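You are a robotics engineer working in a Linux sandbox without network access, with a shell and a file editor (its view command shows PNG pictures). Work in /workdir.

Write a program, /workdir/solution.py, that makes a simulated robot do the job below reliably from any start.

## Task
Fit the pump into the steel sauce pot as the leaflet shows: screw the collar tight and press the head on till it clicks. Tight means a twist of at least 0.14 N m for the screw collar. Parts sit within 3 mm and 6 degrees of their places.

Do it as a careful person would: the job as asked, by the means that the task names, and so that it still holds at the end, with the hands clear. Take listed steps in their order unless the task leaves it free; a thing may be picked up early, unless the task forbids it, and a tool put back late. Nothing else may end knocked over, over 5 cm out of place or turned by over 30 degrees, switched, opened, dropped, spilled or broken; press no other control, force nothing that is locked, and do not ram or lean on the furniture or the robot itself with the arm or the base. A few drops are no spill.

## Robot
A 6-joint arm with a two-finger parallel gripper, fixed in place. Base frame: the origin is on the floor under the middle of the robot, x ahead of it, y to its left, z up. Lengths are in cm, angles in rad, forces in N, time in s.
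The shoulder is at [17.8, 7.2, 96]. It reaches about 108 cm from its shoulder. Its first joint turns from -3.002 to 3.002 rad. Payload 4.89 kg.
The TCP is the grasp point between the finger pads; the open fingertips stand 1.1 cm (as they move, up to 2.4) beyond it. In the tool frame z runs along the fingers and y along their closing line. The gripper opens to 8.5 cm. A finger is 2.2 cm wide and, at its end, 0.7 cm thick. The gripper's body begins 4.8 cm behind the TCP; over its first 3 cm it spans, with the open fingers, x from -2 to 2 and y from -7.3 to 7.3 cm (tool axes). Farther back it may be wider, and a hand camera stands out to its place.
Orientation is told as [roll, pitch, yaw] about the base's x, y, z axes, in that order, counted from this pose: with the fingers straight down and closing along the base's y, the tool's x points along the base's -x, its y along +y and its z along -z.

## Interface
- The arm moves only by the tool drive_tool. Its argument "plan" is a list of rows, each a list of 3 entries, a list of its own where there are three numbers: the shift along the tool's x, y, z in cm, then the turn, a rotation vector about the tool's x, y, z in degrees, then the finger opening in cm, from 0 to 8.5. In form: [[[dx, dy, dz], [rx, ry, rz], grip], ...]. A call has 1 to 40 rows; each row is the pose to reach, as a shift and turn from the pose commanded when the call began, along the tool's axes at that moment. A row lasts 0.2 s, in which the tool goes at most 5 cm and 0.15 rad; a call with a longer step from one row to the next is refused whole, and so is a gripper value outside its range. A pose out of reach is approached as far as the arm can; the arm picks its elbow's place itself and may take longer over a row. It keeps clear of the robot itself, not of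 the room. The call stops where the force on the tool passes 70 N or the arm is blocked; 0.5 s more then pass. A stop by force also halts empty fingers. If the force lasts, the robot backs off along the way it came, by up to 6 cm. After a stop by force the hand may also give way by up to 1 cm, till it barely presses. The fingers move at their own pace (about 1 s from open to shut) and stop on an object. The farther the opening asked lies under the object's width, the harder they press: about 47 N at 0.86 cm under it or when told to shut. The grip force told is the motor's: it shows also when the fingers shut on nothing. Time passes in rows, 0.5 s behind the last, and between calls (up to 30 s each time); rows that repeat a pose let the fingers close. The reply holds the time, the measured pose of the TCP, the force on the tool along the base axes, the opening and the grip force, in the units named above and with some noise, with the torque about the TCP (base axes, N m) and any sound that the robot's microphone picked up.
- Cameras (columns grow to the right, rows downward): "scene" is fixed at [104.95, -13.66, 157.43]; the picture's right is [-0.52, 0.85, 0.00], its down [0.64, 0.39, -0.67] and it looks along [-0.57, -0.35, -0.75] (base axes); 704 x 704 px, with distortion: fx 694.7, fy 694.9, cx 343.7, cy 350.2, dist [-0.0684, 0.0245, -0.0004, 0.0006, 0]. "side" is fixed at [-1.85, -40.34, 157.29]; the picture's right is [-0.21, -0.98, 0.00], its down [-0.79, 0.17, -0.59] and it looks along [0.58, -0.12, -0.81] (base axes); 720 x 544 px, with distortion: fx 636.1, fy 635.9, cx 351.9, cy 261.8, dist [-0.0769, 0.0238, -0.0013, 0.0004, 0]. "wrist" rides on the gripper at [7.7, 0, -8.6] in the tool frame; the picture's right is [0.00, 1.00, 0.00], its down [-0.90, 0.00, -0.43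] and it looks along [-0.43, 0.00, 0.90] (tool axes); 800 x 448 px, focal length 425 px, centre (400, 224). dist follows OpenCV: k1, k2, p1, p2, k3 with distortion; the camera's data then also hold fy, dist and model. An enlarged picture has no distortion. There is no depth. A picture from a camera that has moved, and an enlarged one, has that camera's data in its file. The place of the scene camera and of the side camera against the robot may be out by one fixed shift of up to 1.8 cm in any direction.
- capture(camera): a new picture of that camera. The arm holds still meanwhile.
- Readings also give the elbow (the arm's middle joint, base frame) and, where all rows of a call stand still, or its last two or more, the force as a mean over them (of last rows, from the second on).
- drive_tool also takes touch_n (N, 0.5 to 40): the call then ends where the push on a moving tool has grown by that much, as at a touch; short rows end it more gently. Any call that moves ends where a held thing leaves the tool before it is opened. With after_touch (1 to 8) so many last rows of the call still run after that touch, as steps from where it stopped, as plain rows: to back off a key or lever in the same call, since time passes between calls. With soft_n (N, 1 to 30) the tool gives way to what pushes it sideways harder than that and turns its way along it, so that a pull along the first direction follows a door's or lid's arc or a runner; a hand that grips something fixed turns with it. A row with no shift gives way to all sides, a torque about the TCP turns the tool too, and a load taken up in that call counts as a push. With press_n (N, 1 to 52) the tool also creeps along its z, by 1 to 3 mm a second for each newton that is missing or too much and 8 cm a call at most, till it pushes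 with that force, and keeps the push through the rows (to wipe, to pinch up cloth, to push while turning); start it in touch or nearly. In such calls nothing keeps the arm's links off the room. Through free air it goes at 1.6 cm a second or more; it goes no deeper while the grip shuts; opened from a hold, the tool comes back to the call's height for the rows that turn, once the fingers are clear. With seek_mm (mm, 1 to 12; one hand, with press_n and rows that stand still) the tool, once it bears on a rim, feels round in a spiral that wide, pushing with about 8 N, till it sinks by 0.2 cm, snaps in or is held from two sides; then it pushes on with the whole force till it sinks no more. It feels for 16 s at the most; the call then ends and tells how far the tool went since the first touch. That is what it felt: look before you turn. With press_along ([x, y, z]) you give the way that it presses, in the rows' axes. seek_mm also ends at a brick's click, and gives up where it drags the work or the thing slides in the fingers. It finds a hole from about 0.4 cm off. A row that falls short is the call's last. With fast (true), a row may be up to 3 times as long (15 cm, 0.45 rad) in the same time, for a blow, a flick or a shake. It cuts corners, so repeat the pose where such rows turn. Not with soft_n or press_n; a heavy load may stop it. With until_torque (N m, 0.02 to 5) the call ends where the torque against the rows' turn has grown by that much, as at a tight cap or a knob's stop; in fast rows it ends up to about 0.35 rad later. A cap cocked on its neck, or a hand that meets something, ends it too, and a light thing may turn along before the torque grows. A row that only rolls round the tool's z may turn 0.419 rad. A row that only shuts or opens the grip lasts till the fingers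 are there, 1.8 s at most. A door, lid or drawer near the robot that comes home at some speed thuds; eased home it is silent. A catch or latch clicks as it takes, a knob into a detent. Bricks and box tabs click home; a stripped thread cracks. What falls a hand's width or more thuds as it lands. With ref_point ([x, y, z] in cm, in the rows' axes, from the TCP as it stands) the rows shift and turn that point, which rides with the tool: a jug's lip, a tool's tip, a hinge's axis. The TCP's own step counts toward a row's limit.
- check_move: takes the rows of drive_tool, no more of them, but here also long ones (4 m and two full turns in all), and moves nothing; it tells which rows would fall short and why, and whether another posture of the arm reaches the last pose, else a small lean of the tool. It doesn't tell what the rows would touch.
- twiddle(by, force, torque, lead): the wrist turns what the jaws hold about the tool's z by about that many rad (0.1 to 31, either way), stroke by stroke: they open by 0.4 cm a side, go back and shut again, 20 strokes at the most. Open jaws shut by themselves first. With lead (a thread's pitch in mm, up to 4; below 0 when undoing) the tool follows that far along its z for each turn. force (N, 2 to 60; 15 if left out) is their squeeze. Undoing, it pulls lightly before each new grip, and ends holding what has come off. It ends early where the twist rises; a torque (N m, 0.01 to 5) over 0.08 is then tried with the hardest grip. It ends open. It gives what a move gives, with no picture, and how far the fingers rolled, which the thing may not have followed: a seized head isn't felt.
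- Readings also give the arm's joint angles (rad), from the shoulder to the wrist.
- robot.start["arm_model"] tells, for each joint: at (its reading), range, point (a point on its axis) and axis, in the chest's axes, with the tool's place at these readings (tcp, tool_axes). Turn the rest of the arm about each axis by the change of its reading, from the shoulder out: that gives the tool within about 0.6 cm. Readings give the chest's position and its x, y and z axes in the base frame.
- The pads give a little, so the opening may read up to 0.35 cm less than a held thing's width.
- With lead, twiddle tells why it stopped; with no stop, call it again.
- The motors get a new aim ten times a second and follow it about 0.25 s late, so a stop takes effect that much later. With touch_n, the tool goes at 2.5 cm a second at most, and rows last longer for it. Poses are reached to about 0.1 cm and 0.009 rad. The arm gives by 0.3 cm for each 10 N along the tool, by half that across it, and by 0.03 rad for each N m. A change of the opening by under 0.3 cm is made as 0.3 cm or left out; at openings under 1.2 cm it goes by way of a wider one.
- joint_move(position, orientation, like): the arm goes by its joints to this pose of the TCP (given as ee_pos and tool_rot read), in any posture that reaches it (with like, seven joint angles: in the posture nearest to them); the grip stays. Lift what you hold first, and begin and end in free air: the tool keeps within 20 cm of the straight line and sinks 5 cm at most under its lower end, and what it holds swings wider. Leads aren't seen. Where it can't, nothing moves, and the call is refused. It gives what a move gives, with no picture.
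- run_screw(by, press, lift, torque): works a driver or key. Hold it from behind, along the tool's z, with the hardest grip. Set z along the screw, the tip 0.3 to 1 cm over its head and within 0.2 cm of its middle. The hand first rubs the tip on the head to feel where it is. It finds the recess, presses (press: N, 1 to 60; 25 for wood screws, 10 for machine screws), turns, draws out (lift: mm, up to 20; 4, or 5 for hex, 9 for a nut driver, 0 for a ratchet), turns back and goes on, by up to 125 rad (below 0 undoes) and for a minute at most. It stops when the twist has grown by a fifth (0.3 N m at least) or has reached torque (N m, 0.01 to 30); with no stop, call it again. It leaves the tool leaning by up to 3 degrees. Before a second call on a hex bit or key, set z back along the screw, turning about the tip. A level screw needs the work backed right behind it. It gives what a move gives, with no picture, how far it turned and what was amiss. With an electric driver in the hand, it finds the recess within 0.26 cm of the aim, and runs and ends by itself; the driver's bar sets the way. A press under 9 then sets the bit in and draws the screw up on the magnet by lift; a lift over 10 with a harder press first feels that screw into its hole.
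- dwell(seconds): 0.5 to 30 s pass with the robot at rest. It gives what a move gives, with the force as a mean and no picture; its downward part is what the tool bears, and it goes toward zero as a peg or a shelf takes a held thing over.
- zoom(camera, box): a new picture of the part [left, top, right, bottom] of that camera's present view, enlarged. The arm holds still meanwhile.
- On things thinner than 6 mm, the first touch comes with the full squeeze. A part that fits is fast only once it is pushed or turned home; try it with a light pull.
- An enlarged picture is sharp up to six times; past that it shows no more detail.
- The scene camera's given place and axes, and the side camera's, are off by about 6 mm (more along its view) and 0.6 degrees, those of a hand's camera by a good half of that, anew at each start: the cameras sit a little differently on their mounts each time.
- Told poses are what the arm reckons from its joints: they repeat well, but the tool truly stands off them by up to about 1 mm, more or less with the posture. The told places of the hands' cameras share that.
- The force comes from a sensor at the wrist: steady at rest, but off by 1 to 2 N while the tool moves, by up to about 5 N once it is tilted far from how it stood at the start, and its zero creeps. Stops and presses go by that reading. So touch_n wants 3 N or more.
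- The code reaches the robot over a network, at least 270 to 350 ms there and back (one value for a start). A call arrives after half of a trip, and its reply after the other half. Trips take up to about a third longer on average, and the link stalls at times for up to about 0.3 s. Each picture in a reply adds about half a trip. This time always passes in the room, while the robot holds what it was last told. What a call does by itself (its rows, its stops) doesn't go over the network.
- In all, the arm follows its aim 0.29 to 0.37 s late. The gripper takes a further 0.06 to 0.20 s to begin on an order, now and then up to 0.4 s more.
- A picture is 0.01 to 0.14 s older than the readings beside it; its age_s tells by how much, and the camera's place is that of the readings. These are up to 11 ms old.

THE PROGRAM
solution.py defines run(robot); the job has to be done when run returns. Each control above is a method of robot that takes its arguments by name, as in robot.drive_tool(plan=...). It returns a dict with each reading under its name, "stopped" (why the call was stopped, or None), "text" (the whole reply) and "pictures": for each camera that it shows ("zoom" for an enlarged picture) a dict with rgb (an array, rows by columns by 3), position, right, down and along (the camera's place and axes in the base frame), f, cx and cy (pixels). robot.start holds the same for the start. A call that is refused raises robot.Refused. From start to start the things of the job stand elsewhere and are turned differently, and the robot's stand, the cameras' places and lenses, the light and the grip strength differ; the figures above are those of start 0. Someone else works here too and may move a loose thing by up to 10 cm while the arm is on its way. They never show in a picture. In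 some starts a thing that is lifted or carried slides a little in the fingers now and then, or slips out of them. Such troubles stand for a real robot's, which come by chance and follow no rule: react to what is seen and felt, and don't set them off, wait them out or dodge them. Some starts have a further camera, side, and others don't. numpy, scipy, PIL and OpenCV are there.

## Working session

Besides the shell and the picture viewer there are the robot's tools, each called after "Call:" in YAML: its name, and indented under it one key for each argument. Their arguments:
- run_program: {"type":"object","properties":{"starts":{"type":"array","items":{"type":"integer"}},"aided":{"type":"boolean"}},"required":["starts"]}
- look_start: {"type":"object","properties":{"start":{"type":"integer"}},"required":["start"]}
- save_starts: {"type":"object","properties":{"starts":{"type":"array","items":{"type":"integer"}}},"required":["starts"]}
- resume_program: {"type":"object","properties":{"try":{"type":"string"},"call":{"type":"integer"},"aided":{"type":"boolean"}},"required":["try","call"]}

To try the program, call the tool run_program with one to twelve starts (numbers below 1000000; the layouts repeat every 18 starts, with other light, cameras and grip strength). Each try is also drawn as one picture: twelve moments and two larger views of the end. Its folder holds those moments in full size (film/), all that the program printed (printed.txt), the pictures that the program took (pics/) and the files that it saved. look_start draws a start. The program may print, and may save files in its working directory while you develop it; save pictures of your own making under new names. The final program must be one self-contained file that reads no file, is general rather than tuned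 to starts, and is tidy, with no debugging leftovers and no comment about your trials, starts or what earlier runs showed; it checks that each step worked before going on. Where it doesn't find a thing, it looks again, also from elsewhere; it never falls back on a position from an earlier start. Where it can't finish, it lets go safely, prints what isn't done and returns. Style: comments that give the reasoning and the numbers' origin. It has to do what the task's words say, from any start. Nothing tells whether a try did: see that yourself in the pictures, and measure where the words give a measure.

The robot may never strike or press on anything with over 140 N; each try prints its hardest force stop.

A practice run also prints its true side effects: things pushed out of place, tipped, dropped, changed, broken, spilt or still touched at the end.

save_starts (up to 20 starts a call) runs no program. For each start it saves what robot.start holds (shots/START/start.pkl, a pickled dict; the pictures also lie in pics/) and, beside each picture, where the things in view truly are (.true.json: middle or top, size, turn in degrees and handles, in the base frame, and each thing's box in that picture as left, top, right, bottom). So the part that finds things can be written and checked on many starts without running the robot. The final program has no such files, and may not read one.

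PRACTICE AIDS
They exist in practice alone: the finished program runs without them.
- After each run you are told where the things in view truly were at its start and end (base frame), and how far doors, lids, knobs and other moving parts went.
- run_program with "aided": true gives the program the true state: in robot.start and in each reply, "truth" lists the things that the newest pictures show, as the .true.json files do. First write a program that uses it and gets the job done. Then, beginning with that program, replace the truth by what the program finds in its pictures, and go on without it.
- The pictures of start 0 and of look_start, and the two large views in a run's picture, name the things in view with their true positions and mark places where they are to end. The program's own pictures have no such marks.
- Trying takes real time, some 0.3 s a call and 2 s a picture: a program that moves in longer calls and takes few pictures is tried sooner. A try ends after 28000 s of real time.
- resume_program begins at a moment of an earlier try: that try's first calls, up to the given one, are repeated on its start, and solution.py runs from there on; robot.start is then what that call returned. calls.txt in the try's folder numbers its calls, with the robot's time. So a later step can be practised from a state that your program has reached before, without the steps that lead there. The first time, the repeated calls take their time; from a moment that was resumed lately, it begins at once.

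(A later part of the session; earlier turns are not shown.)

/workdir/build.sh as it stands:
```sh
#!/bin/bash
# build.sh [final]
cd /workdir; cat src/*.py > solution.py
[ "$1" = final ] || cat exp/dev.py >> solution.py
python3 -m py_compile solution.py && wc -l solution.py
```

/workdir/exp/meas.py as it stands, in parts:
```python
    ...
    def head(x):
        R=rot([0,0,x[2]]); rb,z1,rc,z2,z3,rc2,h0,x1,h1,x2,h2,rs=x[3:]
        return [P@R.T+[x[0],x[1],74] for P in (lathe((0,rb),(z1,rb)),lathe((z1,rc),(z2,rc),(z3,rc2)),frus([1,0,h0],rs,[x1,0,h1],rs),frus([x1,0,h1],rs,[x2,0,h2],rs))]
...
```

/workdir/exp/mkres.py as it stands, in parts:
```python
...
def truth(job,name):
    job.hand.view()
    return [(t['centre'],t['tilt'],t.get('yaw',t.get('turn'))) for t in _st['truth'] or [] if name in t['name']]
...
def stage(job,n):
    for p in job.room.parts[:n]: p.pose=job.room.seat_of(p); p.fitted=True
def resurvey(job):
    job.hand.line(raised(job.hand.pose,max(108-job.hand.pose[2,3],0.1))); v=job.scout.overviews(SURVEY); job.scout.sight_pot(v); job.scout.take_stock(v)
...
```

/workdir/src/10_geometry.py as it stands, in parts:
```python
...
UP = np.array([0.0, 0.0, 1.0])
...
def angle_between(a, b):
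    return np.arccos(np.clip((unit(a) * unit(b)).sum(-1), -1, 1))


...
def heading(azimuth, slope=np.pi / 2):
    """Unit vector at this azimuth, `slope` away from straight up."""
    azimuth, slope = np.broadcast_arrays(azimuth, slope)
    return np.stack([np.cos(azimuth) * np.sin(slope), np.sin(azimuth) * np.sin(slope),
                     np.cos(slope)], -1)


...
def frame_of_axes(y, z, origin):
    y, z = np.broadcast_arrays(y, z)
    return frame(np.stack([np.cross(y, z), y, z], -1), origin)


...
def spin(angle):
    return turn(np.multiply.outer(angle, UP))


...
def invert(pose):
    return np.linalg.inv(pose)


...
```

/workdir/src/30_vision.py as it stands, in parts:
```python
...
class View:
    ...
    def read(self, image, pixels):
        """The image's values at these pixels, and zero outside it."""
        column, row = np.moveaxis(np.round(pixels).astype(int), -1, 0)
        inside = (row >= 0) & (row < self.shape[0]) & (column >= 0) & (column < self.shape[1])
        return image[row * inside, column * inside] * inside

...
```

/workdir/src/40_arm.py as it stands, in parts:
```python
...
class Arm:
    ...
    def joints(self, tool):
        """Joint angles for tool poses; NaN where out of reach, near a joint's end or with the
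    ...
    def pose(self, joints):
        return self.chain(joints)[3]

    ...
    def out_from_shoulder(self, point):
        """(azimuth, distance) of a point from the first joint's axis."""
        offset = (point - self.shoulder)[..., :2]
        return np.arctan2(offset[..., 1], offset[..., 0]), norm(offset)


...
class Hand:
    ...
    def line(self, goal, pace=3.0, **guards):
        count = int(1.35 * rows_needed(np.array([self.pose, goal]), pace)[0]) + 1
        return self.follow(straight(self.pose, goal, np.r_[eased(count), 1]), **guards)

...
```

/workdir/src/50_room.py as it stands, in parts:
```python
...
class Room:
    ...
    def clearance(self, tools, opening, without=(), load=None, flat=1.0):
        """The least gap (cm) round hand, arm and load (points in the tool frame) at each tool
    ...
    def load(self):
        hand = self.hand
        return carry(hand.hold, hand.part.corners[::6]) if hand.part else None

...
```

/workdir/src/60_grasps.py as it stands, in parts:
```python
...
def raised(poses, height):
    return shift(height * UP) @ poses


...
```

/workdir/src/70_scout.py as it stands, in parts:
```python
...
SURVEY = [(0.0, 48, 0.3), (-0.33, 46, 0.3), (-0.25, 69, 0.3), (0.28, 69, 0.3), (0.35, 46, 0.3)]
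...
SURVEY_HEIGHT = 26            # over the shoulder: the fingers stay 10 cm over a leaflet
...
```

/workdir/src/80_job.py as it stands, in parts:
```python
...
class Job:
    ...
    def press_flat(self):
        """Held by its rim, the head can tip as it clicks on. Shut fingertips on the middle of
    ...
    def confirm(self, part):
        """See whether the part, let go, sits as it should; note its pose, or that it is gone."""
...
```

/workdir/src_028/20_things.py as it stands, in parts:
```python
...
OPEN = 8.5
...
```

View /workdir/runs/029_start3609/film.png

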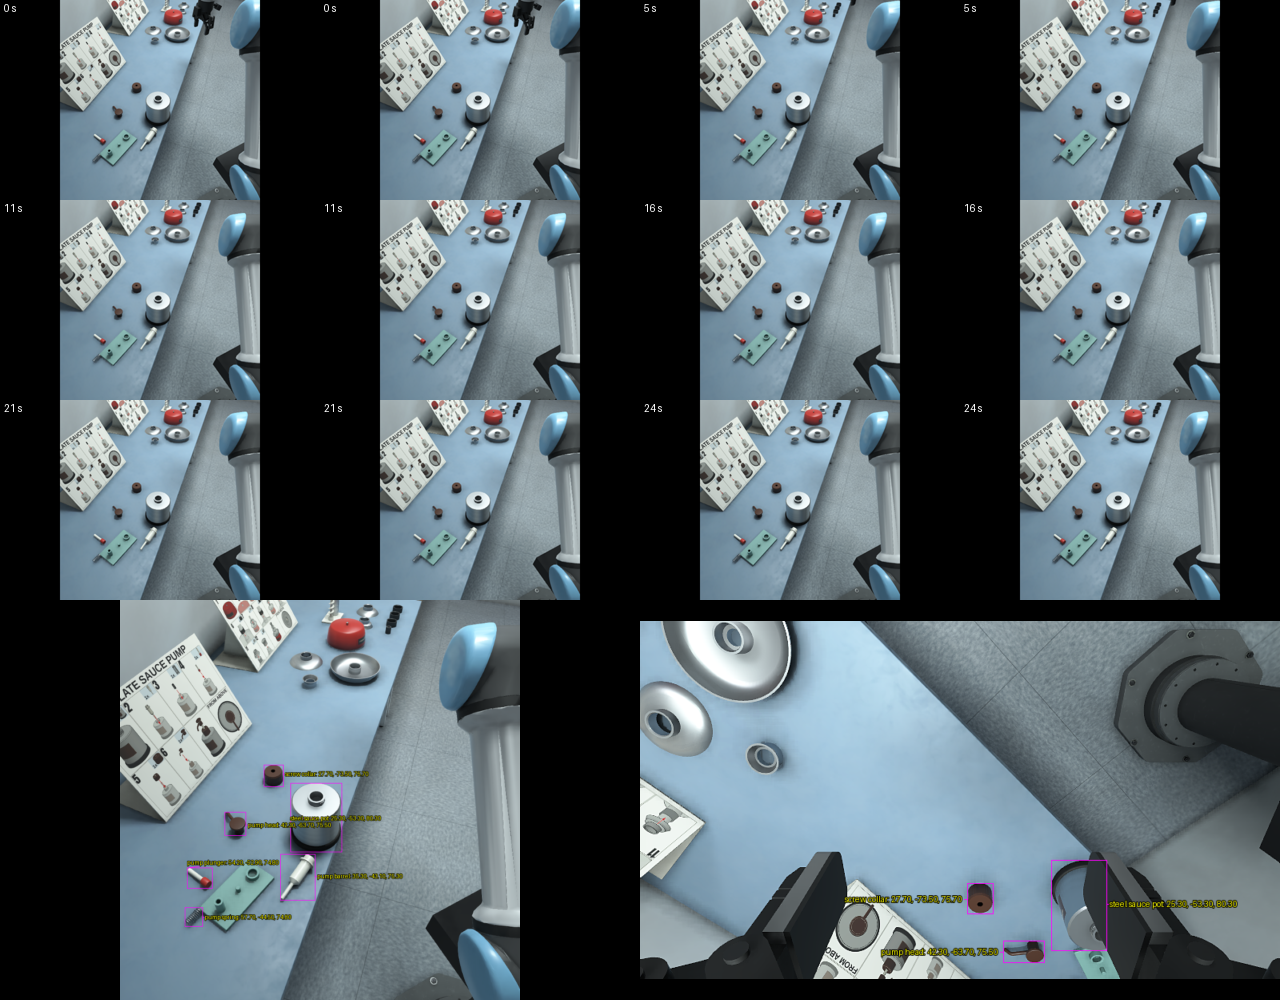

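```bash
cd /workdir && ./build.sh && cat src/80_job.py
```

```text
2466 solution.py

# --------------------------------------------------------------------------------------
# The job.
# --------------------------------------------------------------------------------------

ATTEMPTS = 8               # at each step, before the job is given up
SQUEEZE = 0.9              # cm under a part's width: the full 47 N, and all parts are rigid
TIGHT = 0.14               # N m, as the task asks
SURELY_TIGHT = 0.2         # N m: that, with a margin for the reading's noise and creep
HOLD_DOWN = 10.0           # N on the collar; without it the light pot turns along on the table
MOST_PRESS = 55.0          # N; push fits take 45 N at most
LEVELLING_PRESS = 25.0     # N; a head that has clicked on askew comes level from 15 N
GIVE = 0.06                # cm for each N along the tool: arm, pads and pump together
SPOUT_TOLERANCE, LEAN_TOLERANCE = np.radians([2, 3])     # well inside the 6 degrees allowed


class Job:
    def __init__(self, robot):
        self.hand = Hand(robot)
        self.room = Room(self.hand)
        self.scout, self.planner = Scout(self.room, robot.start), Planner(self.room)
        self.barrel, self.spring, self.plunger, self.collar, self.head = self.room.parts
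        # Sums over a picture with nothing usable in it end in a ValueError or an IndexError.
        self.setbacks = Setback, robot.Refused, ValueError, IndexError, cv2.error
        self.steps = [("find the pot and the parts", self.scout.begin),
                      ("set the barrel into the pot", lambda: self.fit(self.barrel)),
                      ("drop the spring into the barrel", lambda: self.fit(self.spring)),
                      ("set the plunger on the spring", lambda: self.fit(self.plunger)),
                      ("put the collar on", lambda: self.fit(self.collar)),
                      ("screw the collar tight", self.tighten),
                      ("press the head on", lambda: self.fit(self.head)),
                      ("turn the spout over the label", self.aim_spout)]

    def do(self):
        for number, (_, step) in enumerate(self.steps):
            for _ in range(ATTEMPTS):
                try:
                    step()
                    break
                except self.setbacks as setback:
                    reason = setback
                    self.back_off()
            else:
                self.let_go()
                print(f"Not done ({reason}):", "; ".join(name for name, _ in self.steps[number:]))
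                return
        self.let_go()

    # ---- Taking and laying down ----

    def back_off(self):
        """Out of whatever the fingers are at; a held part stays held."""
        hand = self.hand
        try:
            if not hand.part:
                hand.fingers(max(hand.order, min(hand.opening + FINGER_PLAY + SQUEEZE, OPEN)))
            back = backed(hand.pose, 3)
            for goal in (raised(back, 2), back, raised(hand.pose, 3)):
                if np.isfinite(hand.arm.joints(goal)).all():
                    hand.line(goal)
                    break
        except self.setbacks:
            pass

    def let_go(self):
        """End with empty hands, clear of everything."""
        hand, room = self.hand, self.room
        for _ in range(3 if room.clutter else 0):
            try:
                if hand.part:
                    self.lay_down()
                return room.go(room.aloft(hand.pose[:3, 3]))
            except self.setbacks:
                self.back_off()

    def close_on(self, part, width):
        """Shut the fingers; the pads' give makes a width read up to 0.35 cm less."""
        hand = self.hand
        hand.fingers(width - SQUEEZE)
        if not -0.4 < hand.opening - width < 0.25:
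            raise Setback(f"the fingers didn't close on the {part.name}")

    def take(self, part, pose, grasp, width, play):
        hand, room = self.hand, self.room
        room.go(backed(pose @ grasp, STANDOFF), width + play)
        # It may have been moved while the arm was on its way.
        round_from_above = part.lathed and abs(pose[2, 2]) > 0.9
        free = freedom((0.15, 0.15, 0), (0, 0, 0 if round_from_above else 0.03))
        fit = Fit(part, pose, [hand.view()], free, room.things(part), reach=0.6)
        if fit.quality < FOUND - 0.15:
            raise Setback(f"the {part.name} isn't where it was")
        part.pose = fit.pose
        tool = part.pose @ grasp
        hand.land(backed(tool, STANDOFF - 1))
        if hand.feel(tool, careful=[0]) and norm((hand.pose - tool)[:3, 3]) > 0.2:
            raise Setback(f"the fingers met something beside the {part.name}")
        self.close_on(part, width)
        # The collar's wall is faceted. It creeps in pads that lie on two flats, 1.5 mm nearer
        # together than its ridges; the next ridges are a 24th of a turn on.
        turned = part.pose @ spin(np.pi / 12 * np.sign(hand.joints[5] * part.pose[2, 2])) @ grasp
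        if (part is self.collar and hand.opening < width - 0.15
                and room.clearance(turned[None], width + play, [part], flat=2.5)[0] > 0.2):
            hand.fingers(width + play)
            tool = turned
            hand.land(tool)
            self.close_on(part, width)
        # The pads have centred it between them; in their plane it lies as it lay.
        off = (invert(hand.pose) @ tool)[:3, 3] * [1, 0, 1]
        hand.part, hand.hold, hand.held_width = part, shift(off) @ invert(grasp), hand.opening
        part.leads = []
        way_out = part.pose[:3, 2] * self.depth_in_pot(part) + LIFT * UP
        hand.line(shift(way_out) @ hand.pose, pace=1.5)

    def depth_in_pot(self, part):
        """How far it has to be drawn along its axis till a lift frees it."""
        if not self.room.over_pot(part, 2.5) or part.pose[2, 2] < 0.8:
            return 0
        return max(self.room.table + part.entry - part.pose[2, 3] - 2, 0.1)

    def lay_down(self):
        """Set the held part on free table, where it is best taken again. It is let go only
        once the table is felt under it."""
        hand, part = self.hand, self.hand.part
        for _ in range(3):
            pose = self.planner.laying(part, invert(hand.hold), hand.held_width)
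            tool = pose @ invert(hand.hold)
            self.room.go(raised(tool, LIFT))
            # If it sits higher in the fingers than is thought, they meet the table themselves.
            lowest = carry(tool, hand_points(round(hand.held_width, 1))[0])[:, 2].min()
            depth = max(lowest - self.room.table + 0.5, 1.0)
            if hand.feel(raised(tool, -depth), careful=np.linspace(0, depth, 5)):
                hand.release(hand.held_width + FINGER_PLAY)
                hand.line(backed(hand.pose, STANDOFF))
                return
            hand.line(raised(tool, LIFT))
            self.room.clutter.doubt(carry(pose, part.middle))
        raise Setback(f"no table was felt under the {part.name}")

    def slide_clear(self, part):
        hand = self.hand
        if self.room.over_pot(part):
            raise Setback(f"there is no room to take the {part.name}")
        first, last = self.planner.stroke(part)
        self.room.go(backed(first, STANDOFF), 0)
        if not hand.feel(first):
            hand.feel(last)
            part.pose = shift((hand.pose - first)[:3, 3] * 0.8) @ part.pose
        hand.line(backed(hand.pose, STANDOFF))

    def fetch(self, part):
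        """Get the part into the hand in a way that lets it be fitted, by a second or third
        grip where it lies badly."""
        hand, planner = self.hand, self.planner
        for _ in range(6):
            if not hand.part:
                if part.pose is None or not self.depth_in_pot(part):
                    self.scout.locate(part)
                pick = planner.pick(part)
                if pick is None:
                    self.slide_clear(part)
                    continue
                self.take(part, *pick)
            if planner.insertion(part, hand.hold, hand.held_width) is not None:
                return
            self.lay_down()
        raise Setback(f"the {part.name} couldn't be taken the right way")

    # ---- Fitting ----

    def fit(self, part):
        """One attempt to bring a part to its place, from whatever state it is in."""
        hand = self.hand
        if not hand.part and self.room.over_pot(part) and self.confirm(part):
            return
        if part is self.head and not hand.part:
            self.scout.measure_label()
        # Where it keeps going wrong, something else may be mistaken for the part, or be in the way.
        part.attempts += 1
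        if part.attempts % 3 == 0 and not hand.part and not self.room.over_pot(part):
            self.scout.survey(wider=part.attempts > 3)
        self.fetch(part)
        self.insert(part)
        if part is self.head:
            self.press()
        hand.release(hand.held_width + FINGER_PLAY)
        hand.line(backed(hand.pose, STANDOFF))
        if part is self.head:
            self.press_flat()
        if not self.confirm(part):
            raise Setback(f"the {part.name} doesn't sit right")

    def measure_hold(self):
        """A part can slide and tip between the pads, but not leave their middle plane. One
        camera tells depth badly, so a slide is believed only where it explains more."""
        hand, part = self.hand, self.hand.part
        pose = hand.pose @ hand.hold
        view = hand.view(carry(pose, part.middle), part.size + 1.5)
        pads = carry(hand.pose, [0, 0, fingertip(hand.held_width) - 1])
        # Only the head, held by a thin rim, can also tip sideways.
        rim = 0.01 if part.lathed else 0.08
        axes = hand.pose[:3, :3]
        firm, slid = (Fit(part, pose, [view], free, pivot=pads, held=True)
                      for free in (freedom((0.03, 0.02, 0.03), (0.004, 0.004, rim / 4), axes),
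                                   freedom((0.35, 0.02, 0.35), (rim, 0.14, rim), axes)))
        fit = slid if slid.quality > firm.quality + 0.07 else firm
        if fit.quality > FOUND - 0.15:
            hand.hold = invert(hand.pose) @ fit.pose

    def aim_point(self, part, view):
        """Where the opening or the stem's end is that the part has to meet."""
        room = self.room
        if part is self.barrel:
            return room.pot.pose[:3, 3] + NECK_TOP * UP
        guide, top, tip = ((self.barrel, BARREL_LENGTH, 0) if part in (self.spring, self.plunger)
                           else (self.plunger, PLUNGER_LENGTH, 0.025))
        fit = Fit(guide, guide.pose, [view], freedom((0.07, 0.07, 0), (tip, tip, 0)),
                  room.things(guide), reach=0.4)
        if fit.quality > FOUND:
            guide.pose = fit.pose
        return carry(guide.pose, top * UP)

    def sighting_cost(self, hover, tools, directions):
        """A preference for camera poses near the way in, with the held part well over the table,
        where it would fall, and with bare table behind it, against which it is seen best."""
        hand, room, clutter = self.hand, self.room, self.room.clutter
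        cameras, ends = carry(tools, hand.eye.mount[:3, 3]), carry(tools, hand.hold[:3, 3])
        rays = (ends - cameras) / np.minimum((ends - cameras)[:, 2:], -1)
        behind = cameras + rays * (room.table - cameras[:, 2:])
        plain = np.min([clutter.distance(behind), clutter.table_inset(behind),
                        room.distance(behind, [room.pot])], 0)
        return (1.5 * norm(hand.arm.joints(tools) - hand.arm.joints(hover)) + ramp(-plain, -4, 0)
                + 2.5 * ramp(-clutter.table_inset(ends), -16, -4)
                + 3 * ramp(angle_between(directions, UP), 0.6, 1.0))

    def sight(self, part, yaw):
        """From just beside the way in, measure the pot and the part in the fingers."""
        hand, room, scout = self.hand, self.room, self.scout
        for _ in range(3):
            foot = room.pot.pose[:3, 3]
            hover = shift(foot + (part.entry + 1) * UP) @ spin(yaw) @ invert(hand.hold)
            target = foot + (POT_SHOULDER + part.entry) / 2 * UP
            view = scout.look(target[None], 19, functools.partial(self.sighting_cost, hover),
                              room.pump, yaw=np.arctan2(-hover[0, 1], hover[1, 1]))
            if scout.sight_pot([view]):
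                self.measure_hold()
                return self.aim_point(part, view)
            scout.refind_pot([view])
        raise Setback("the pot can't be measured")

    def lower(self, part, yaw, aim, low):
        """Down the pot's axis till the part bears or is at `low`. True if it touched."""
        hand, room = self.hand, self.room

        def tool_at(height, over):
            return shift(np.r_[over[:2], room.table + height]) @ spin(yaw) @ invert(hand.hold)

        hover = tool_at(part.entry + 0.8, aim)
        room.go(raised(hover, 0.6))
        hand.land(hover)
        legs = [(low - (0 if part.landing is None else 1.2), aim)]
        if part is self.collar:
            # Its hole goes onto the stem first, and only then its skirt onto the neck.
            legs = [(part.narrows[0] - 0.7, aim), (low - 1.2, room.pot.pose[:3, 3])]
        return any(hand.feel(tool_at(end, over), [height - end for height in part.narrows + [low]])
                   for end, over in legs)

    def insert(self, part):
        """Lower the held part into its place by touch. Where it stops short, measure anew, then
        try a millimetre either way along the camera's view, and then take a new grip."""
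        hand, room, planner = self.hand, self.room, self.planner
        yaw = self.scout.label if part is self.head else None
        for tries, aside in enumerate((0, 0, 0.13, -0.13)):
            yaw = planner.insertion(part, hand.hold, hand.held_width, yaw)
            if yaw is not None:
                aim = self.sight(part, yaw)
                yaw = planner.insertion(part, hand.hold, hand.held_width, yaw)
            if yaw is None:
                raise Setback(f"the {part.name} has slid too far in the fingers")
            aim += aside * np.cross((spin(yaw) @ invert(hand.hold))[:3, 1], UP)
            low = planner.release_height(part, hand.hold, hand.held_width)
            touched = self.lower(part, yaw, aim, low)
            height = (hand.pose @ hand.hold)[2, 3] - room.table
            # If it bears too late, or keeps bearing a little early, it has slid along its axis.
            if touched == (part.landing is not None) and height < low + 0.4 + 0.15 * tries:
                if touched or self.scout.sight_pot([hand.view()], within=0.2):
                    return
            # Barrel and plunger slide home by themselves once their wide part is well inside.
            if (touched and part in (self.barrel, self.plunger)
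                    and low < height < part.narrows[0] - 1.3):
                return
            hand.line(raised(hand.pose, part.entry + 1.4 - height), pace=1.5)
        self.lay_down()
        raise Setback(f"the {part.name} doesn't go in")

    def press(self):
        """Bear down on the head in steps of 3 N till it clicks, then ease off."""
        hand = self.hand
        rest, clicked = hand.force[2], hand.clicked
        most = LEVELLING_PRESS if clicked else MOST_PRESS
        for _ in range(30):
            hand.follow(np.array([raised(hand.pose, -3 * GIVE)] * 3))
            if hand.clicked > clicked or hand.force[2] - rest > most:
                break
        hand.follow(np.array([raised(hand.pose, GIVE * max(hand.force[2] - rest, 0))] * 2))

    def press_flat(self):
        """Held by its rim, the head can tip as it clicks on. Shut fingertips on the middle of
        its cap set it level."""
        hand, head = self.hand, self.head
        cap = carry(self.room.seat_of(head), head.corners[:, 2].max() * UP)
        tool = frame((aligning(hand.pose[:3, 2], -UP) @ hand.pose)[:3, :3], cap + fingertip(0) * UP)
        self.room.go(raised(tool, 2.5))
        hand.fingers(0)
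        hand.land(raised(tool, 1.6))
        if hand.feel(raised(tool, -0.5), careful=[0.5, 1.3]):
            self.press()
        hand.line(raised(tool, LIFT))

    def inspect(self, part, heights=(0,)):
        """The part's pose on the pot, from two sides; None if it isn't seen there."""
        room, scout, views = self.room, self.scout, []
        for _ in range(2):
            top = room.pot.pose[:3, 3] + (part.seat + part.corners[:, 2].max() - 1.5) * UP
            views.append(scout.look(top[None], 24, scout.anew(views, top, 0.75), room.pump))
            if not scout.sight_pot(views[-1:]):
                scout.refind_pot(views[-1:])
                views = views[-1:]
        scout.sight_pot(views, within=0.2)
        seat, others = room.seat_of(part) @ spin(yaw_of(part.pose)), room.things(part)
        free = freedom((0.15, 0.15, 0.5), (0.08, 0.08, 0 if part.lathed else 0.15))
        fits = [Fit(part, raised(seat, height), views, free, others, pivot=top)
                for height in heights]
        if weightiest(fits).quality < FOUND and not part.fitted:
            # It may stick askew where it enters: the plunger 1.5 cm high in the barrel's mouth,
            # the barrel 4 cm high by its cone, and the collar as high on the stem.
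            entry = room.pot.pose[:3, 3] + part.entry * UP
            fits += [Fit(part, tip @ raised(seat, height), views, free, others, pivot=entry)
                     for tip in tippings(0.4, 10, entry) for height in (1.5, 4)]
        fit = weightiest(fits)
        return fit.pose if fit.quality > FOUND - 0.1 else None

    def spring_inside(self):
        """Seen through the barrel's mouth, a little off the axis, the spring's top coil is at
        least 1.6 times as light as the shaded wall round it; the bare wall is even."""
        room, mouth = self.room, carry(self.barrel.pose, BARREL_LENGTH * UP)
        view = self.scout.look(mouth[None], 20, lambda tools, directions: (
            8 * abs(angle_between(directions, UP) - 0.28) + 0.3 * tilt_of(tools)), room.pump)
        if not self.scout.sight_pot([view]):
            self.scout.refind_pot([view])
            raise Setback("the pot has been moved")
        mouth = carry(self.barrel.pose, BARREL_LENGTH * UP)
        close = self.hand.view(mouth, 3)
        opening, light = close.mask([mouth + ring(0.85, 0)]), blur(close.tones[..., 2], 2)
        # The spring has 2.5 mm of play in the barrel.
        top = np.r_[mouth[:2], room.table + self.plunger.seat]
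        tops = top + np.r_[[0 * UP], ring(0.12, 0, 6), ring(0.25, 0, 12)]
        coil, wall = (close.pixels(tops[:, None] + ring(radius, 0)) for radius in (0.66, 0.9))
        seen = close.read(opening, coil) * close.read(opening, wall)
        steps = ((sample(light, coil) - sample(light, wall)) * seen).sum(1) / (seen.sum(1) + 3)
        return steps.max() > np.log(1.28)

    def confirm(self, part):
        """See whether the part, let go, sits as it should; note its pose, or that it is gone."""
        room = self.room
        if part is self.spring:
            part.fitted = self.spring_inside()
            part.pose = room.seat_of(part) if part.fitted else None
            return part.fitted
        part.pose = self.inspect(part, (0, 1.5, 3))
        if part.pose is not None:
            # The collar is still to be screwed down, and its hole will set the plunger upright.
            due = part.landing if part is self.collar else part.seat
            proud = part.pose[2, 3] - room.table - due
            lean = np.degrees(angle_between(part.pose[:3, 2], UP))
            part.fitted = proud < 0.3 and lean < (9 if part is self.plunger else 5)
        if part is self.head and self.hand.clicked:
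            if part.pose is None:
                part.pose = room.seat_of(part) @ spin(self.scout.label)
                raise Setback("the head can't be measured")
            part.fitted = True
        return part.fitted

    # ---- Turning ----

    def roll_range(self, place, opening):
        """The longest run of upright tool poses at this place, clockwise from above, that the
        wrist and the surroundings allow."""
        hand, room = self.hand, self.room
        tools = shift(place) @ spin(-circle_steps(60)) @ DOWN
        rolls = hand.arm.joints(tools)[:, 5]
        tools = tools[np.argsort(rolls)][:np.isfinite(rolls).sum()]
        runs, _ = ndimage.label(room.clearance(tools, opening, room.pump) > 1)
        if not runs.any():
            raise Setback("there is no room to turn the hand over the pot")
        return tools[runs == np.bincount(runs[runs > 0]).argmax()][1:-1]

    def rolled(self, angle, pace):
        """Rows that roll the tool about its own axis from where it is."""
        count = int(abs(angle) / pace) + 1
        return self.hand.pose @ spin(angle * np.r_[np.arange(1, count + 1), count] / count)

    def wring(self, most, zero):
        """Turn on in small steps, bearing down with about 8 N. The twist rises to 0.22 N m
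        over the last 25 degrees and then by 0.6 N m a degree. Gives the twist reached."""
        hand = self.hand
        hand.follow(np.array([raised(hand.pose, -0.33)] * 2))
        twists, turned, firm = [0.0], 0.0, 0.0
        # Past 0.35 rad at a good twist, the pot is turning along.
        while turned < most and firm < 0.35 and twists[-1] < 2 * TIGHT:
            step = np.interp(twists[-1], (0.7 * TIGHT, SURELY_TIGHT), (0.03, 0.006))
            hand.follow(np.array([hand.pose @ spin(step)] * 2))
            twists.append(hand.torque[2] - zero)
            turned, firm = turned + step, firm + step * (twists[-1] > 1.3 * TIGHT)
        return twists[-1] if twists[-1] >= 2 * TIGHT else np.median(twists[-5:])

    def tighten(self):
        """Screw the collar down in long strokes till it is snug, then gently home. A stop by
        torque lets the tool turn back a little, so it can't be the last word."""
        hand, room, collar = self.hand, self.room, self.collar
        radius, _, _, reach = collar.grips[0]
        width, opening = 2 * radius, 2 * radius + 1.8
        pose = self.inspect(collar, (0.3,))
        if pose is None:
            raise Setback("the collar isn't on the pot")
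        place = np.r_[room.pot.pose[:2, 3], pose[2, 3] + reach + fingertip(width)]
        stroke = self.roll_range(place, opening)
        span = 2 * np.pi / 60 * (len(stroke) - 1)
        room.go(raised(stroke[0], STANDOFF + 1), opening)
        hand.land(raised(stroke[0], STANDOFF))
        if hand.feel(stroke[0]):
            raise Setback("the fingers met the collar")
        twist, first = 0.0, hand.joints[5]
        for number in range(int(18 / span) + 3):     # the thread runs about 13 rad
            if number:
                hand.line(shift(place - hand.pose[:3, 3]) @ hand.pose)
                hand.follow(self.rolled(first - hand.joints[5], 0.35))
            zero = hand.torque[2]
            self.close_on(collar, width)
            zero = (zero + hand.torque[2]) / 2
            if twist > TIGHT / 2 or not hand.follow(self.rolled(span, 0.1), press_n=HOLD_DOWN,
                                                    until_torque=0.1):
                twist = self.wring(min(first + span + 0.1 - hand.joints[5], 0.9), zero)
            hand.fingers(opening)
            if twist > SURELY_TIGHT:
                break
        hand.line(raised(hand.pose, STANDOFF + 1))
        pose = self.inspect(collar)
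        if pose is None or twist < SURELY_TIGHT or pose[2, 3] - room.table - collar.seat > 0.25:
            raise Setback("the collar isn't tight")
        collar.pose = pose

    def aim_spout(self):
        """The leaflet has the spout over the label. The head turns freely on its plunger."""
        hand, room, head = self.hand, self.room, self.head
        radius, _, _, reach = head.grips[0]
        self.scout.measure_label()
        for tries in range(5):
            if angle_between(head.pose[:3, 2], UP) > LEAN_TOLERANCE and tries < 2:
                self.press_flat()
                self.confirm(head)
                self.scout.measure_label()
            off = wrap(yaw_of(head.pose) - self.scout.label)
            if abs(off) < SPOUT_TOLERANCE:
                return
            place = carry(head.pose, (reach + fingertip(2 * radius)) * UP)
            stroke = self.roll_range(place, 2 * radius + FINGER_PLAY)
            stroke = stroke if off > 0 else stroke[::-1]
            # The pads must stand beside the spout, not on it.
            starts = np.flatnonzero(abs(stroke[:, :3, 0] @ head.pose[:3, 0]) > 0.75)
            if not len(starts):
                raise Setback("there is no room to turn the head")
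            angle = np.sign(off) * min(abs(off), 2 * np.pi / 60 * (len(stroke) - 1 - starts[0]))
            room.go(raised(stroke[starts[0]], STANDOFF), 2 * radius + FINGER_PLAY)
            if hand.feel(stroke[starts[0]]):
                raise Setback("the fingers met the head")
            self.close_on(head, 2 * radius)
            hand.follow(self.rolled(angle, 0.1))
            hand.fingers(2 * radius + FINGER_PLAY)
            hand.line(raised(hand.pose, STANDOFF))
            head.pose = head.pose @ spin(-angle)
            self.confirm(head)
            self.scout.measure_label()
        raise Setback("the spout doesn't stay over the label")


def run(robot):
    Job(robot).do()
```

Call:
run_program:
  starts: [3609,3602]
  aided: true

```text
start 3609: the program ran to its end; ended at 24 s after 17 calls; force stops 0; side effects: none; picture: runs/031_start3609/film.png
truly, at the start (base frame, cm): steel sauce pot middle [25.3, -53.3, 80.3], turned 33.0 degrees; pump barrel middle [35.3, -43.1, 75.3], turned 120.0 degrees; pump spring middle [57.7, -44.5, 74.8], turned 117.0 degrees; pump plunger middle [54.2, -52.9, 74.8], turned 23.0 degrees; screw collar middle [27.7, -73.5, 75.7], turned 85.0 degrees; pump head middle [42.3, -63.7, 75.5], turned 10.0 degrees; fountain crown middle [-1.2, -109.8, 75.3], turned 45.0 degrees; fountain basin middle [-19.3, -110.2, 75.5], turned -135.0 degrees
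truly, at the end (base frame, cm): steel sauce pot middle [25.3, -53.3, 80.3], turned 33.0 degrees; pump barrel middle [35.3, -43.1, 75.3], turned 120.0 degrees; pump spring middle [57.7, -44.5, 74.8], turned 117.0 degrees; pump plunger middle [54.2, -52.9, 74.8], turned 23.0 degrees; screw collar middle [27.7, -73.5, 75.7], turned 85.0 degrees; pump head middle [42.3, -63.7, 75.5], turned 10.0 degrees
c1 there is no clear way for arm; c4 arm can't get there; c6 arm can't get there; c8 arm can't get there; c10 arm can't get there; c12 arm can't get there; c14 arm can't get there; c16 arm can't get there; Not done (the arm can't get there): find the pot and the parts; set the barrel into the pot; drop the spring into the barrel; set the plunger on the spring; put the collar on; screw the collar tight; press the head on; turn the spout over the label
end 24s pics 0 cpu 1

start 3602: the program ran to its end; ended at 633 s after 256 calls; force stops 0; side effects: none; picture: runs/031_start3602/film.png
truly, at the start (base frame, cm): steel sauce pot middle [47.6, -43.7, 80.3], turned -177.0 degrees; pump barrel middle [76.3, -49.6, 75.3], turned 26.0 degrees; pump spring middle [51.7, -53.3, 75.8], turned -164.0 degrees; pump plunger middle [88.2, -45.1, 77.3], turned -153.0 degrees; screw collar middle [59.6, -58.6, 75.7], turned 163.0 degrees; pump head middle [50.0, -63.1, 75.5], turned 103.0 degrees
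truly, at the end (base frame, cm): steel sauce pot middle [47.6, -43.7, 80.3], turned -177.0 degrees; pump barrel middle [47.6, -43.6, 82.6], turned -5.0 degrees; pump spring middle [47.7, -43.5, 84.0], turned -170.0 degrees; pump plunger middle [47.6, -43.6, 89.1], turned 122.0 degrees; screw collar middle [47.6, -43.7, 87.0], turned 168.0 degrees; pump head middle [47.5, -41.3, 92.9], turned -177.0 degrees
end 633s pics 56 cpu 70
```

```bash
cd /workdir && cat runs/031_start3609/log.txt | cut -c1-400 | head -20; cat > exp/t40.py <<'E'
import sys,pickle,glob
src=''.join(open(f).read() for f in sorted(glob.glob('/workdir/src/*.py')))
exec(src)
np.set_printoptions(precision=2,suppress=True,linewidth=200)
class R:
    class Refused(Exception): pass
    def __init__(s,n): s.start=pickle.load(open(f'/workdir/shots/{n}/start.pkl','rb'))
job=Job(R(3609)); h=job.hand; room=job.room; sc=job.scout
print(sc.middle, h.joints)
h.pose=raised(h.pose,10); h.joints=h.arm.joints(h.pose); print(h.joints)
for azimuth,distance,lean in SURVEY:
    azimuth += sc.arm.out_from_shoulder(sc.middle)[0]
    place = sc.arm.shoulder + distance * heading(azimuth) + SURVEY_HEIGHT * UP
    down, along = heading(azimuth, np.pi / 2 - lean), heading(azimuth, np.pi - lean)
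    tool = frame_of_axes(down, along, place) @ invert(h.eye.mount)
    q=h.arm.joints(tool); print(tool[:3,3],q)
    path=np.linspace(h.joints,q,20)
    print(room.clearance(h.arm.pose(path),OPEN))
E
python3 exp/t40.py
```

```text
[0s c0] > begin
[2s c1]  !! Setback('there is no clear way for the arm')
[2s c1] > back_off
[5s c3] > begin
[7s c4]  REACH clock: 6.9 ee_pos: [-11.43, -76.63, 118.28] tool_rot: [-0.007, 0.002, 0.0] ft_force: [0.1, -1.3, 0.4] ft_torque: [0.19, -0.01, 0.0] gripper_width: 8.51 finger_force: 0.1 joint angles: [-1.967, 0.958, 0.0, 0.019, 0.984, 1.569, -1.965] elbow: [-6.71, -32.3, 120.49] out of reach, approached as far as the arm can: row 3 (row 3: joint 3 at its end (1 is at the shoulder); short by 1.9 cm 
[7s c4]  !! Setback("the arm can't get there")
[7s c4] > back_off
[8s c5] > begin
[10s c6]  REACH clock: 9.5 ee_pos: [-11.37, -76.51, 118.54] tool_rot: [-0.009, 0.002, 0.0] ft_force: [0.1, -0.7, -0.1] ft_torque: [0.08, 0.03, -0.01] gripper_width: 8.51 finger_force: 0.0 joint angles: [-1.967, 0.953, 0.0, 0.019, 0.983, 1.569, -1.965] elbow: [-6.69, -32.21, 120.6] out of reach, approached as far as the arm can: row 1 (row 1: joint 3 at its end (1 is at the shoulder); short by 0.8 
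[10s c6]  !! Setback("the arm can't get there")
[10s c6] > back_off
[11s c7] > begin
[12s c8]  REACH clock: 12.0 ee_pos: [-11.32, -76.37, 118.94] tool_rot: [-0.014, 0.003, 0.0] ft_force: [0.0, -1.0, 0.1] ft_torque: [0.14, 0.0, -0.03] gripper_width: 8.51 finger_force: 0.0 joint angles: [-1.967, 0.948, 0.0, 0.019, 0.983, 1.569, -1.965] elbow: [-6.71, -32.1, 120.79] out of reach, approached as far as the arm can: row 1 (row 1: joint 3 at its end (1 is at the shoulder); short by 0.8 c
[12s c8]  !! Setback("the arm can't get there")
[12s c8] > back_off
[13s c9] > begin
[15s c10]  REACH clock: 14.6 ee_pos: [-11.26, -76.25, 119.29] tool_rot: [-0.018, 0.003, 0.0] ft_force: [-0.4, -1.1, 0.1] ft_torque: [0.16, -0.05, -0.02] gripper_width: 8.51 finger_force: 0.1 joint angles: [-1.967, 0.944, 0.0, 0.019, 0.981, 1.569, -1.965] elbow: [-6.58, -31.99, 120.9] out of reach, approached as far as the arm can: row 1 (row 1: joint 3 at its end (1 is at the shoulder); short by 0
[15s c10]  !! Setback("the arm can't get there")
[15s c10] > back_off
[16s c11] > begin
[ 21.05 -65.33  74.  ] [-1.97  0.74  0.95  1.68  1.57 -1.97]
[-1.97  0.74  0.68  1.43  1.57 -1.97]
[ 18.18 -52.93 112.38] [-1.58  0.17  1.41  1.43  1.61 -0.23]
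[-0.44 -0.95 -1.3  -1.44 -1.36 -1.04 -0.53  0.13  0.81  1.42  1.55  1.82  2.24  2.78  3.34  3.85  4.29  4.56  4.93  5.36]
[  0.58 -52.03 112.38] [-1.92  0.12  1.46  1.44  1.61 -0.24]
[-0.44 -1.3  -2.1  -2.76 -3.14 -3.11 -2.68 -2.18 -2.12 -2.68 -2.84 -2.51 -2.   -1.77 -2.36 -2.53 -2.2  -1.68 -1.62 -2.14]
[  4.21 -75.29 112.38] [-1.76  0.8   0.45  1.11  1.6  -0.17]
[-0.44 -0.21  0.02  0.26  0.51  0.76  1.01  1.27  1.53  1.79  2.06  2.33  2.6   2.87  3.15  3.43  3.71  3.99  4.28  4.56]
[ 42.52 -65.86 112.38] [-1.23  0.8   0.45  1.11  1.6  -0.17]
[-0.44  0.21  0.95  1.75  2.6   3.48  4.39  5.32  6.26  7.22  8.18  9.15 10.   10.   10.   10.   10.   10.   10.   10.  ]
[ 34.5  -43.86 112.38] [-1.24  0.12  1.46  1.44  1.61 -0.24]
[-0.44 -0.7  -0.65 -0.31  0.28  1.04  1.92  2.87  3.78  4.59  5.31  5.94  6.46  6.88  7.19  7.4   7.51  7.58  7.68  7.82]
```

View /workdir/shots/3609/pics/000_side.png

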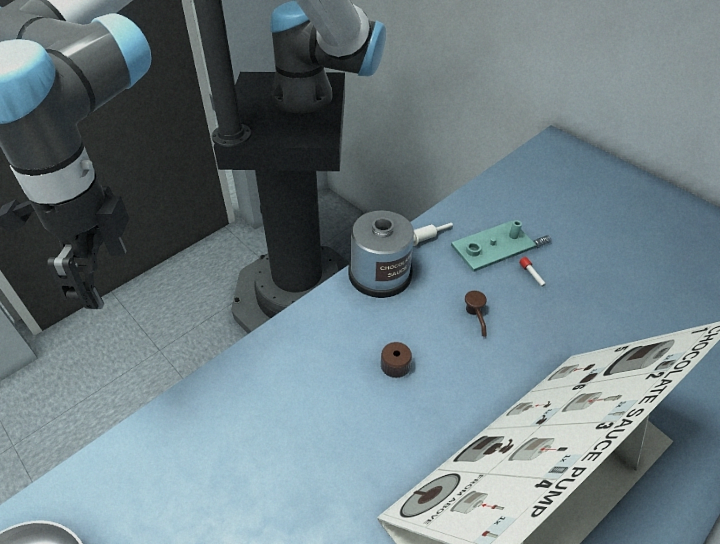

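```bash
cd /workdir && tail -3 runs/029_start3602/calls.txt; cat exp/ends.py; cat > solution.py <<'E'
def run(robot):
    for cam in ("scene", "side"):
        r = robot.capture(camera=cam)
        for t in r["truth"]:
            if "pump" in t["name"] or "collar" in t["name"] or "pot" in t["name"]:
                print(t["name"], t["centre"], t["tilt"], t.get("turn"))
E
```

```text
325 799.8 s drive_tool
326 800.2 s capture
327 804.5 s drive_tool
import sys,glob,pickle,numpy as np
for d in sorted(sum([glob.glob(f'/workdir/runs/{p}*') for p in sys.argv[1:]],[])):
    T={}
    for f in sorted(glob.glob(d+'/v*.pkl'))[-4:]:
        for t in pickle.load(open(f,'rb'))['truth'] or []: T[t['name'].split()[-1]]=t
    if 'pot' not in T: continue
    p=np.array(T['pot']['centre'])
    print(d.split('/')[-1],' '.join(f"{k[:3]} {np.linalg.norm((T[k]['centre']-p)[:2]):.2f}/{T[k]['tilt']}" for k in('barrel','spring','plunger','collar','head') if k in T))
print(T['spring'])
```

Call:
resume_program:
  try: "029_start3602"
  call: 327
  aided: true

```text
start 3602: the program ran to its end; ended at 806 s after 2 calls; force stops 0; side effects: none; picture: runs/032_start3602/film.png
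truly, at the start (base frame, cm): steel sauce pot middle [47.6, -43.7, 80.3], turned -177.0 degrees; pump barrel middle [76.3, -49.6, 75.3], turned 26.0 degrees; pump spring middle [51.7, -53.3, 75.8], turned -164.0 degrees; pump plunger middle [88.2, -45.1, 77.3], turned -153.0 degrees; screw collar middle [59.6, -58.6, 75.7], turned 163.0 degrees; pump head middle [50.0, -63.1, 75.5], turned 103.0 degrees
truly, at the end (base frame, cm): steel sauce pot middle [47.6, -43.7, 80.3], turned -178.0 degrees; pump plunger middle [47.6, -43.6, 89.1], turned 133.0 degrees; screw collar middle [47.6, -43.7, 87.0], turned 135.0 degrees; pump head middle [47.5, -41.4, 93.1], turned -177.0 degrees
steel sauce pot [47.6, -43.7, 80.3] 0 None
pump barrel [47.6, -43.6, 82.6] 0 None
pump spring [47.6, -43.8, 84.0] 0 None
pump plunger [47.6, -43.6, 89.1] 0 None
screw collar [47.6, -43.7, 87.0] 0 None
pump head [47.5, -41.4, 93.1] 4 None
steel sauce pot [47.6, -43.7, 80.3] 0 None
pump barrel [47.6, -43.6, 82.6] 0 None
pump plunger [47.6, -43.6, 89.1] 0 None
screw collar [47.6, -43.7, 87.0] 0 None
pump head [47.5, -41.4, 93.1] 4 None
```

```bash
cd /workdir && awk '{printf "%s%s:%d ", substr($4,1,1), $1, $2}' runs/029_start3602/calls.txt | fold -w 200; echo; grep -v -E "fit |find" runs/031_start3602/log.txt | grep -E "> (fit|tighten|aim|press|take|lay|insert)" | cut -c1-60 | tr '\n' ' '; cat exp/mkres.py; cd exp; python ends.py 023 025 031 | cut -c1-120
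```

```text
d1:2 d2:5 c3:5 d4:8 c5:8 d6:12 c7:12 d8:16 c9:16 d10:20 c11:20 d12:27 c13:27 d14:32 c15:33 d16:37 c17:37 d18:41 c19:41 d20:46 c21:47 d22:56 d23:58 c24:59 d25:82 c26:83 d27:87 c28:87 d29:97 c30:98 d31:
99 d32:103 d33:106 d34:107 d35:115 d36:119 d37:120 d38:122 d39:125 c40:126 d41:130 c42:130 d43:134 c44:135 d45:136 d46:138 d47:141 d48:144 d49:146 d50:148 d51:150 d52:152 d53:159 c54:160 d55:162 c56:1
63 d57:166 c58:166 d59:171 c60:171 d61:174 c62:174 d63:201 c64:201 d65:206 c66:207 d67:212 c68:212 d69:214 d70:216 d71:219 d72:222 d73:224 d74:229 c75:230 z76:230 d77:235 d78:236 d79:238 d80:245 d81:2
47 d82:249 d83:252 c84:252 d85:257 c86:258 d87:262 c88:262 d89:266 c90:267 d91:276 c92:276 d93:278 d94:279 d95:283 d96:285 d97:287 d98:290 c99:291 z100:291 d101:295 d102:296 d103:298 d104:302 c105:302
 d106:304 d107:306 d108:308 c109:309 z110:309 d111:313 c112:314 d113:318 c114:319 d115:326 c116:326 d117:328 d118:329 d119:333 d120:335 d121:337 d122:342 c123:343 z124:343 d125:347 d126:349 d127:350 d
128:354 d129:356 d130:358 d131:360 c132:361 d133:365 c134:366 d135:371 c136:371 d137:379 c138:379 d139:386 c140:387 d141:388 d142:392 d143:395 d144:396 d145:400 c146:401 z147:401 d148:405 d149:407 d15
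0:408 d151:412 d152:416 d153:418 d154:420 d155:422 c156:423 d157:428 c158:428 d159:431 c160:432 d161:436 c162:436 d163:440 d164:441 d165:443 d166:446 d167:449 d168:459 d169:464 d170:466 d171:468 d172:
472 d173:475 d174:487 d175:492 d176:494 d177:495 d178:500 d179:503 d180:506 d181:508 d182:509 d183:510 d184:512 d185:513 d186:515 d187:516 d188:518 d189:519 d190:521 d191:522 d192:524 d193:525 d194:52
6 d195:528 d196:529 d197:531 d198:532 d199:534 d200:535 d201:537 d202:538 d203:539 d204:541 d205:542 d206:544 d207:545 d208:547 d209:548 d210:550 d211:551 d212:553 d213:554 d214:555 d215:557 d216:558 
d217:560 d218:561 d219:563 d220:565 d221:567 d222:570 c223:571 d224:575 c225:575 d226:580 c227:580 d228:584 c229:585 d230:590 c231:590 d232:610 c233:610 d234:612 d235:613 d236:617 d237:619 d238:620 d2
39:622 d240:624 d241:630 c242:630 d243:634 c244:634 d245:639 c246:640 d247:646 c248:646 d249:648 d250:649 d251:653 d252:655 d253:657 d254:661 c255:662 z256:662 d257:666 d258:668 d259:669 d260:671 d261
:673 d262:674 d263:676 d264:678 d265:679 d266:681 d267:682 d268:684 d269:686 d270:687 d271:689 d272:691 d273:692 d274:694 d275:696 d276:697 d277:699 d278:701 d279:702 d280:704 d281:706 d282:708 d283:7
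09 d284:712 d285:713 d286:715 d287:716 d288:718 d289:720 d290:721 d291:723 d292:725 d293:727 d294:728 d295:730 d296:732 d297:734 d298:736 d299:737 d300:739 d301:741 d302:742 d303:744 d304:746 d305:747
 d306:749 d307:750 d308:752 d309:755 c310:755 d311:761 c312:762 d313:769 c314:770 d315:773 d316:777 d317:779 d318:781 d319:783 d320:784 d321:787 c322:787 d323:792 c324:793 d325:799 c326:800 d327:804 
[59s c24]  > take_stock . [86s c28]   > take barrel <[ 73.95 -44.61  74.8 ] tilt84.4 y [108s c35]   > lay_down [108s c35]    > laying barrel <[ 1.88 -0.    7.09] tilt90.0  [130s c43]   > take barrel <[ 37.63 -58.26  74.8 ] tilt84.4  [144s c49]  > insert barrel [187s c66]   > take spring <[ 51.65 -53.42  73.94] tilt0.0 y [205s c73]  > insert spring [238s c90]   > take plunger <[ 88.12 -45.21  74.  ] tilt0.0  [258s c97]  > insert plunger [300s c114]   > take collar <[ 59.54 -58.72  74.  ] tilt0.0  [318s c120]  > insert collar [350s c134] > tighten [515s c208]   > take head <[ 47.66 -63.71  74.  ] tilt0.0 ya [550s c215]  > insert head [564s c222]  > press [584s c234]  > press_flat [594s c239]   > press [620s c253] > aim_spout """mkres.py RUN body.py : solution.py for resume_program; body defines go(job)."""
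import sys,pickle,subprocess,numpy as np
run,body=sys.argv[1:3]; L=int(run.split('start')[1])
subprocess.run(['/workdir/build.sh'])
S=pickle.load(open(f'/workdir/shots/{L if L<54 else L%18}/start.pkl','rb')); st=pickle.load(open(f'/workdir/runs/{run}/state.pkl','rb'))
pot=[r['pose'] for r in st['fits'] if r['name']=='pot' and r['q']>.5][-1]
li=lambda a: np.array(a).tolist()
D=dict(arm_model={k:li(v) if k in('point','range') else None for k,v in S['arm_model'].items()},chest=li(S['chest position']),scene={k:li(S['pictures']['scene'][k]) for k in('down','along','position')},error=li(st['error']),tone=li(st['tone']),table=float(st['table']),pot=li(pot))
open('/workdir/solution.py','a').write(f'''
_D={D!r}
def truth(job,name):
    job.hand.view()
    return [(t['centre'],t['tilt'],t.get('yaw',t.get('turn'))) for t in _st['truth'] or [] if name in t['name']]
def run(robot):
    r=_Robot(robot); pic=r.capture(camera='wrist'); s=dict(r.dwell(seconds=0.5)); s.update({{'arm_model':_D['arm_model'],'chest position':_D['chest'],'pictures':dict(wrist=pic['pictures']['wrist'],scene=_D['scene'])}}); r.start=s
    job=Job(r); eye=job.hand.eye; eye.error=np.array(_D['error']); eye.table_tone=np.float32(_D['tone']); job.room.table=_D['table']; job.room.pot.pose=np.array(_D['pot'])
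    try: go(job)
    except Exception: print(traceback.format_exc()[-700:])
    pickle.dump(dict(fits=_st.get('fits'), error=eye.error, tone=eye.table_tone, mount=eye.told_mount, table=job.room.table), open('state.pkl', 'wb'))
def stage(job,n):
    for p in job.room.parts[:n]: p.pose=job.room.seat_of(p); p.fitted=True
def resurvey(job):
    job.hand.line(raised(job.hand.pose,max(108-job.hand.pose[2,3],0.1))); v=job.scout.overviews(SURVEY); job.scout.sight_pot(v); job.scout.take_stock(v)
'''+open(body).read())
023_start100 bar 0.00/0 spr 0.00/0 plu 0.00/0 col 0.00/0 hea 2.27/0
023_start101 bar 0.00/0 spr 0.10/0 plu 0.00/0 col 0.00/0 hea 2.34/0
023_start102 bar 0.00/0 spr 0.22/0 plu 0.00/0 col 0.00/0 hea 2.30/0
023_start103 bar 0.14/0 spr 0.22/0 plu 0.14/0 col 0.00/0 hea 2.20/2
023_start104 bar 0.00/0 spr 0.20/0 plu 0.10/0 col 0.00/0 hea 2.35/1
023_start105 bar 0.00/0 spr 0.10/0 plu 0.00/0 col 0.00/0 hea 2.22/1
023_start106 bar 0.10/0 spr 0.00/0 plu 0.00/0 col 0.00/0 hea 2.33/0
023_start107 bar 0.00/0 spr 0.00/0 plu 0.00/0 col 0.00/0 hea 2.32/0
023_start108 bar 0.00/0 spr 0.10/0 plu 0.00/0 col 0.00/0 hea 2.27/0
023_start109 bar 0.10/0 spr 0.20/0 plu 0.10/0 col 0.00/0 hea 2.42/1
023_start110 bar 0.14/0 spr 0.10/0 plu 0.10/0 col 0.00/0 hea 2.31/1
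023_start111 bar 0.10/0 spr 0.10/0 plu 0.10/0 col 0.00/0 hea 2.33/0
025_start120 bar 0.14/0 spr 0.10/0 plu 0.14/0 col 0.00/0 hea 2.20/0
025_start121 bar 0.10/0 spr 0.20/0 plu 0.10/0 col 0.00/0 hea 2.30/0
025_start122 bar 0.10/0 spr 0.14/0 plu 0.00/0 col 0.00/0 hea 2.33/0
025_start123 bar 0.00/0 spr 0.10/0 plu 0.00/0 col 0.00/0 hea 2.32/0
025_start124 bar 0.10/0 spr 0.10/0 plu 0.00/0 col 0.00/0 hea 2.20/0
025_start125 bar 0.10/0 spr 0.14/0 plu 0.14/0 col 0.00/0 hea 2.24/0
025_start126 bar 0.00/0 spr 0.14/0 plu 0.00/0 col 0.00/0 hea 2.33/1
025_start127 bar 0.00/0 spr 0.00/0 plu 0.00/0 col 0.00/0 hea 2.33/0
025_start128 bar 0.00/0 spr 0.10/0 plu 0.00/0 col 0.00/0 hea 2.30/1
025_start129 bar 0.00/0 spr 0.14/0 plu 0.00/0 col 0.00/0 hea 2.28/0
025_start130 bar 0.10/0 spr 0.14/0 plu 0.10/0 col 0.00/0 hea 2.19/0
025_start131 bar 0.10/0 spr 0.32/0 plu 0.10/0 col 0.00/0 hea 2.28/2
031_start3602 bar 0.10/0 spr 0.22/0 plu 0.10/0 col 0.00/0 hea 2.40/0Traceback (most recent call last):
  File "/workdir/exp/ends.py", line 9, in <module>
    print(T['spring'])
          ~^^^^^^^^^^
KeyError: 'spring'
```

```bash
cd /workdir && sed -i "s#shots/{L if L<54 else L%18}/start.pkl#shots/{L if __import__(\"os\").path.exists(f\"/workdir/shots/{L}\") else L%18}/start.pkl#" exp/mkres.py && cat > exp/b1.py <<'E'
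def go(job):
    stage(job,5); job.hand.clicked=True
    job.head.pose=job.head.pose@spin(np.radians(93))
    job.scout.label=np.radians(93)
    print('start',truth(job,'head'))
    job.room.clutter=None
    job.hand.line(raised(job.hand.pose,max(110-job.hand.pose[2,3],0.1)))
    resurvey(job)
    for i in range(3):
        job.confirm(job.head); print('lean',np.degrees(angle_between(job.head.pose[:3,2],UP)).round(1),job.head.pose[:3,2],truth(job,'head'))
    job.press_flat()
    for i in range(2):
        job.confirm(job.head); print('lean',np.degrees(angle_between(job.head.pose[:3,2],UP)).round(1),job.head.pose[:3,2],truth(job,'head'))
E
python3 exp/mkres.py 031_start3602 exp/b1.py && python3 -m py_compile solution.py
```

```text
2466 solution.py
```

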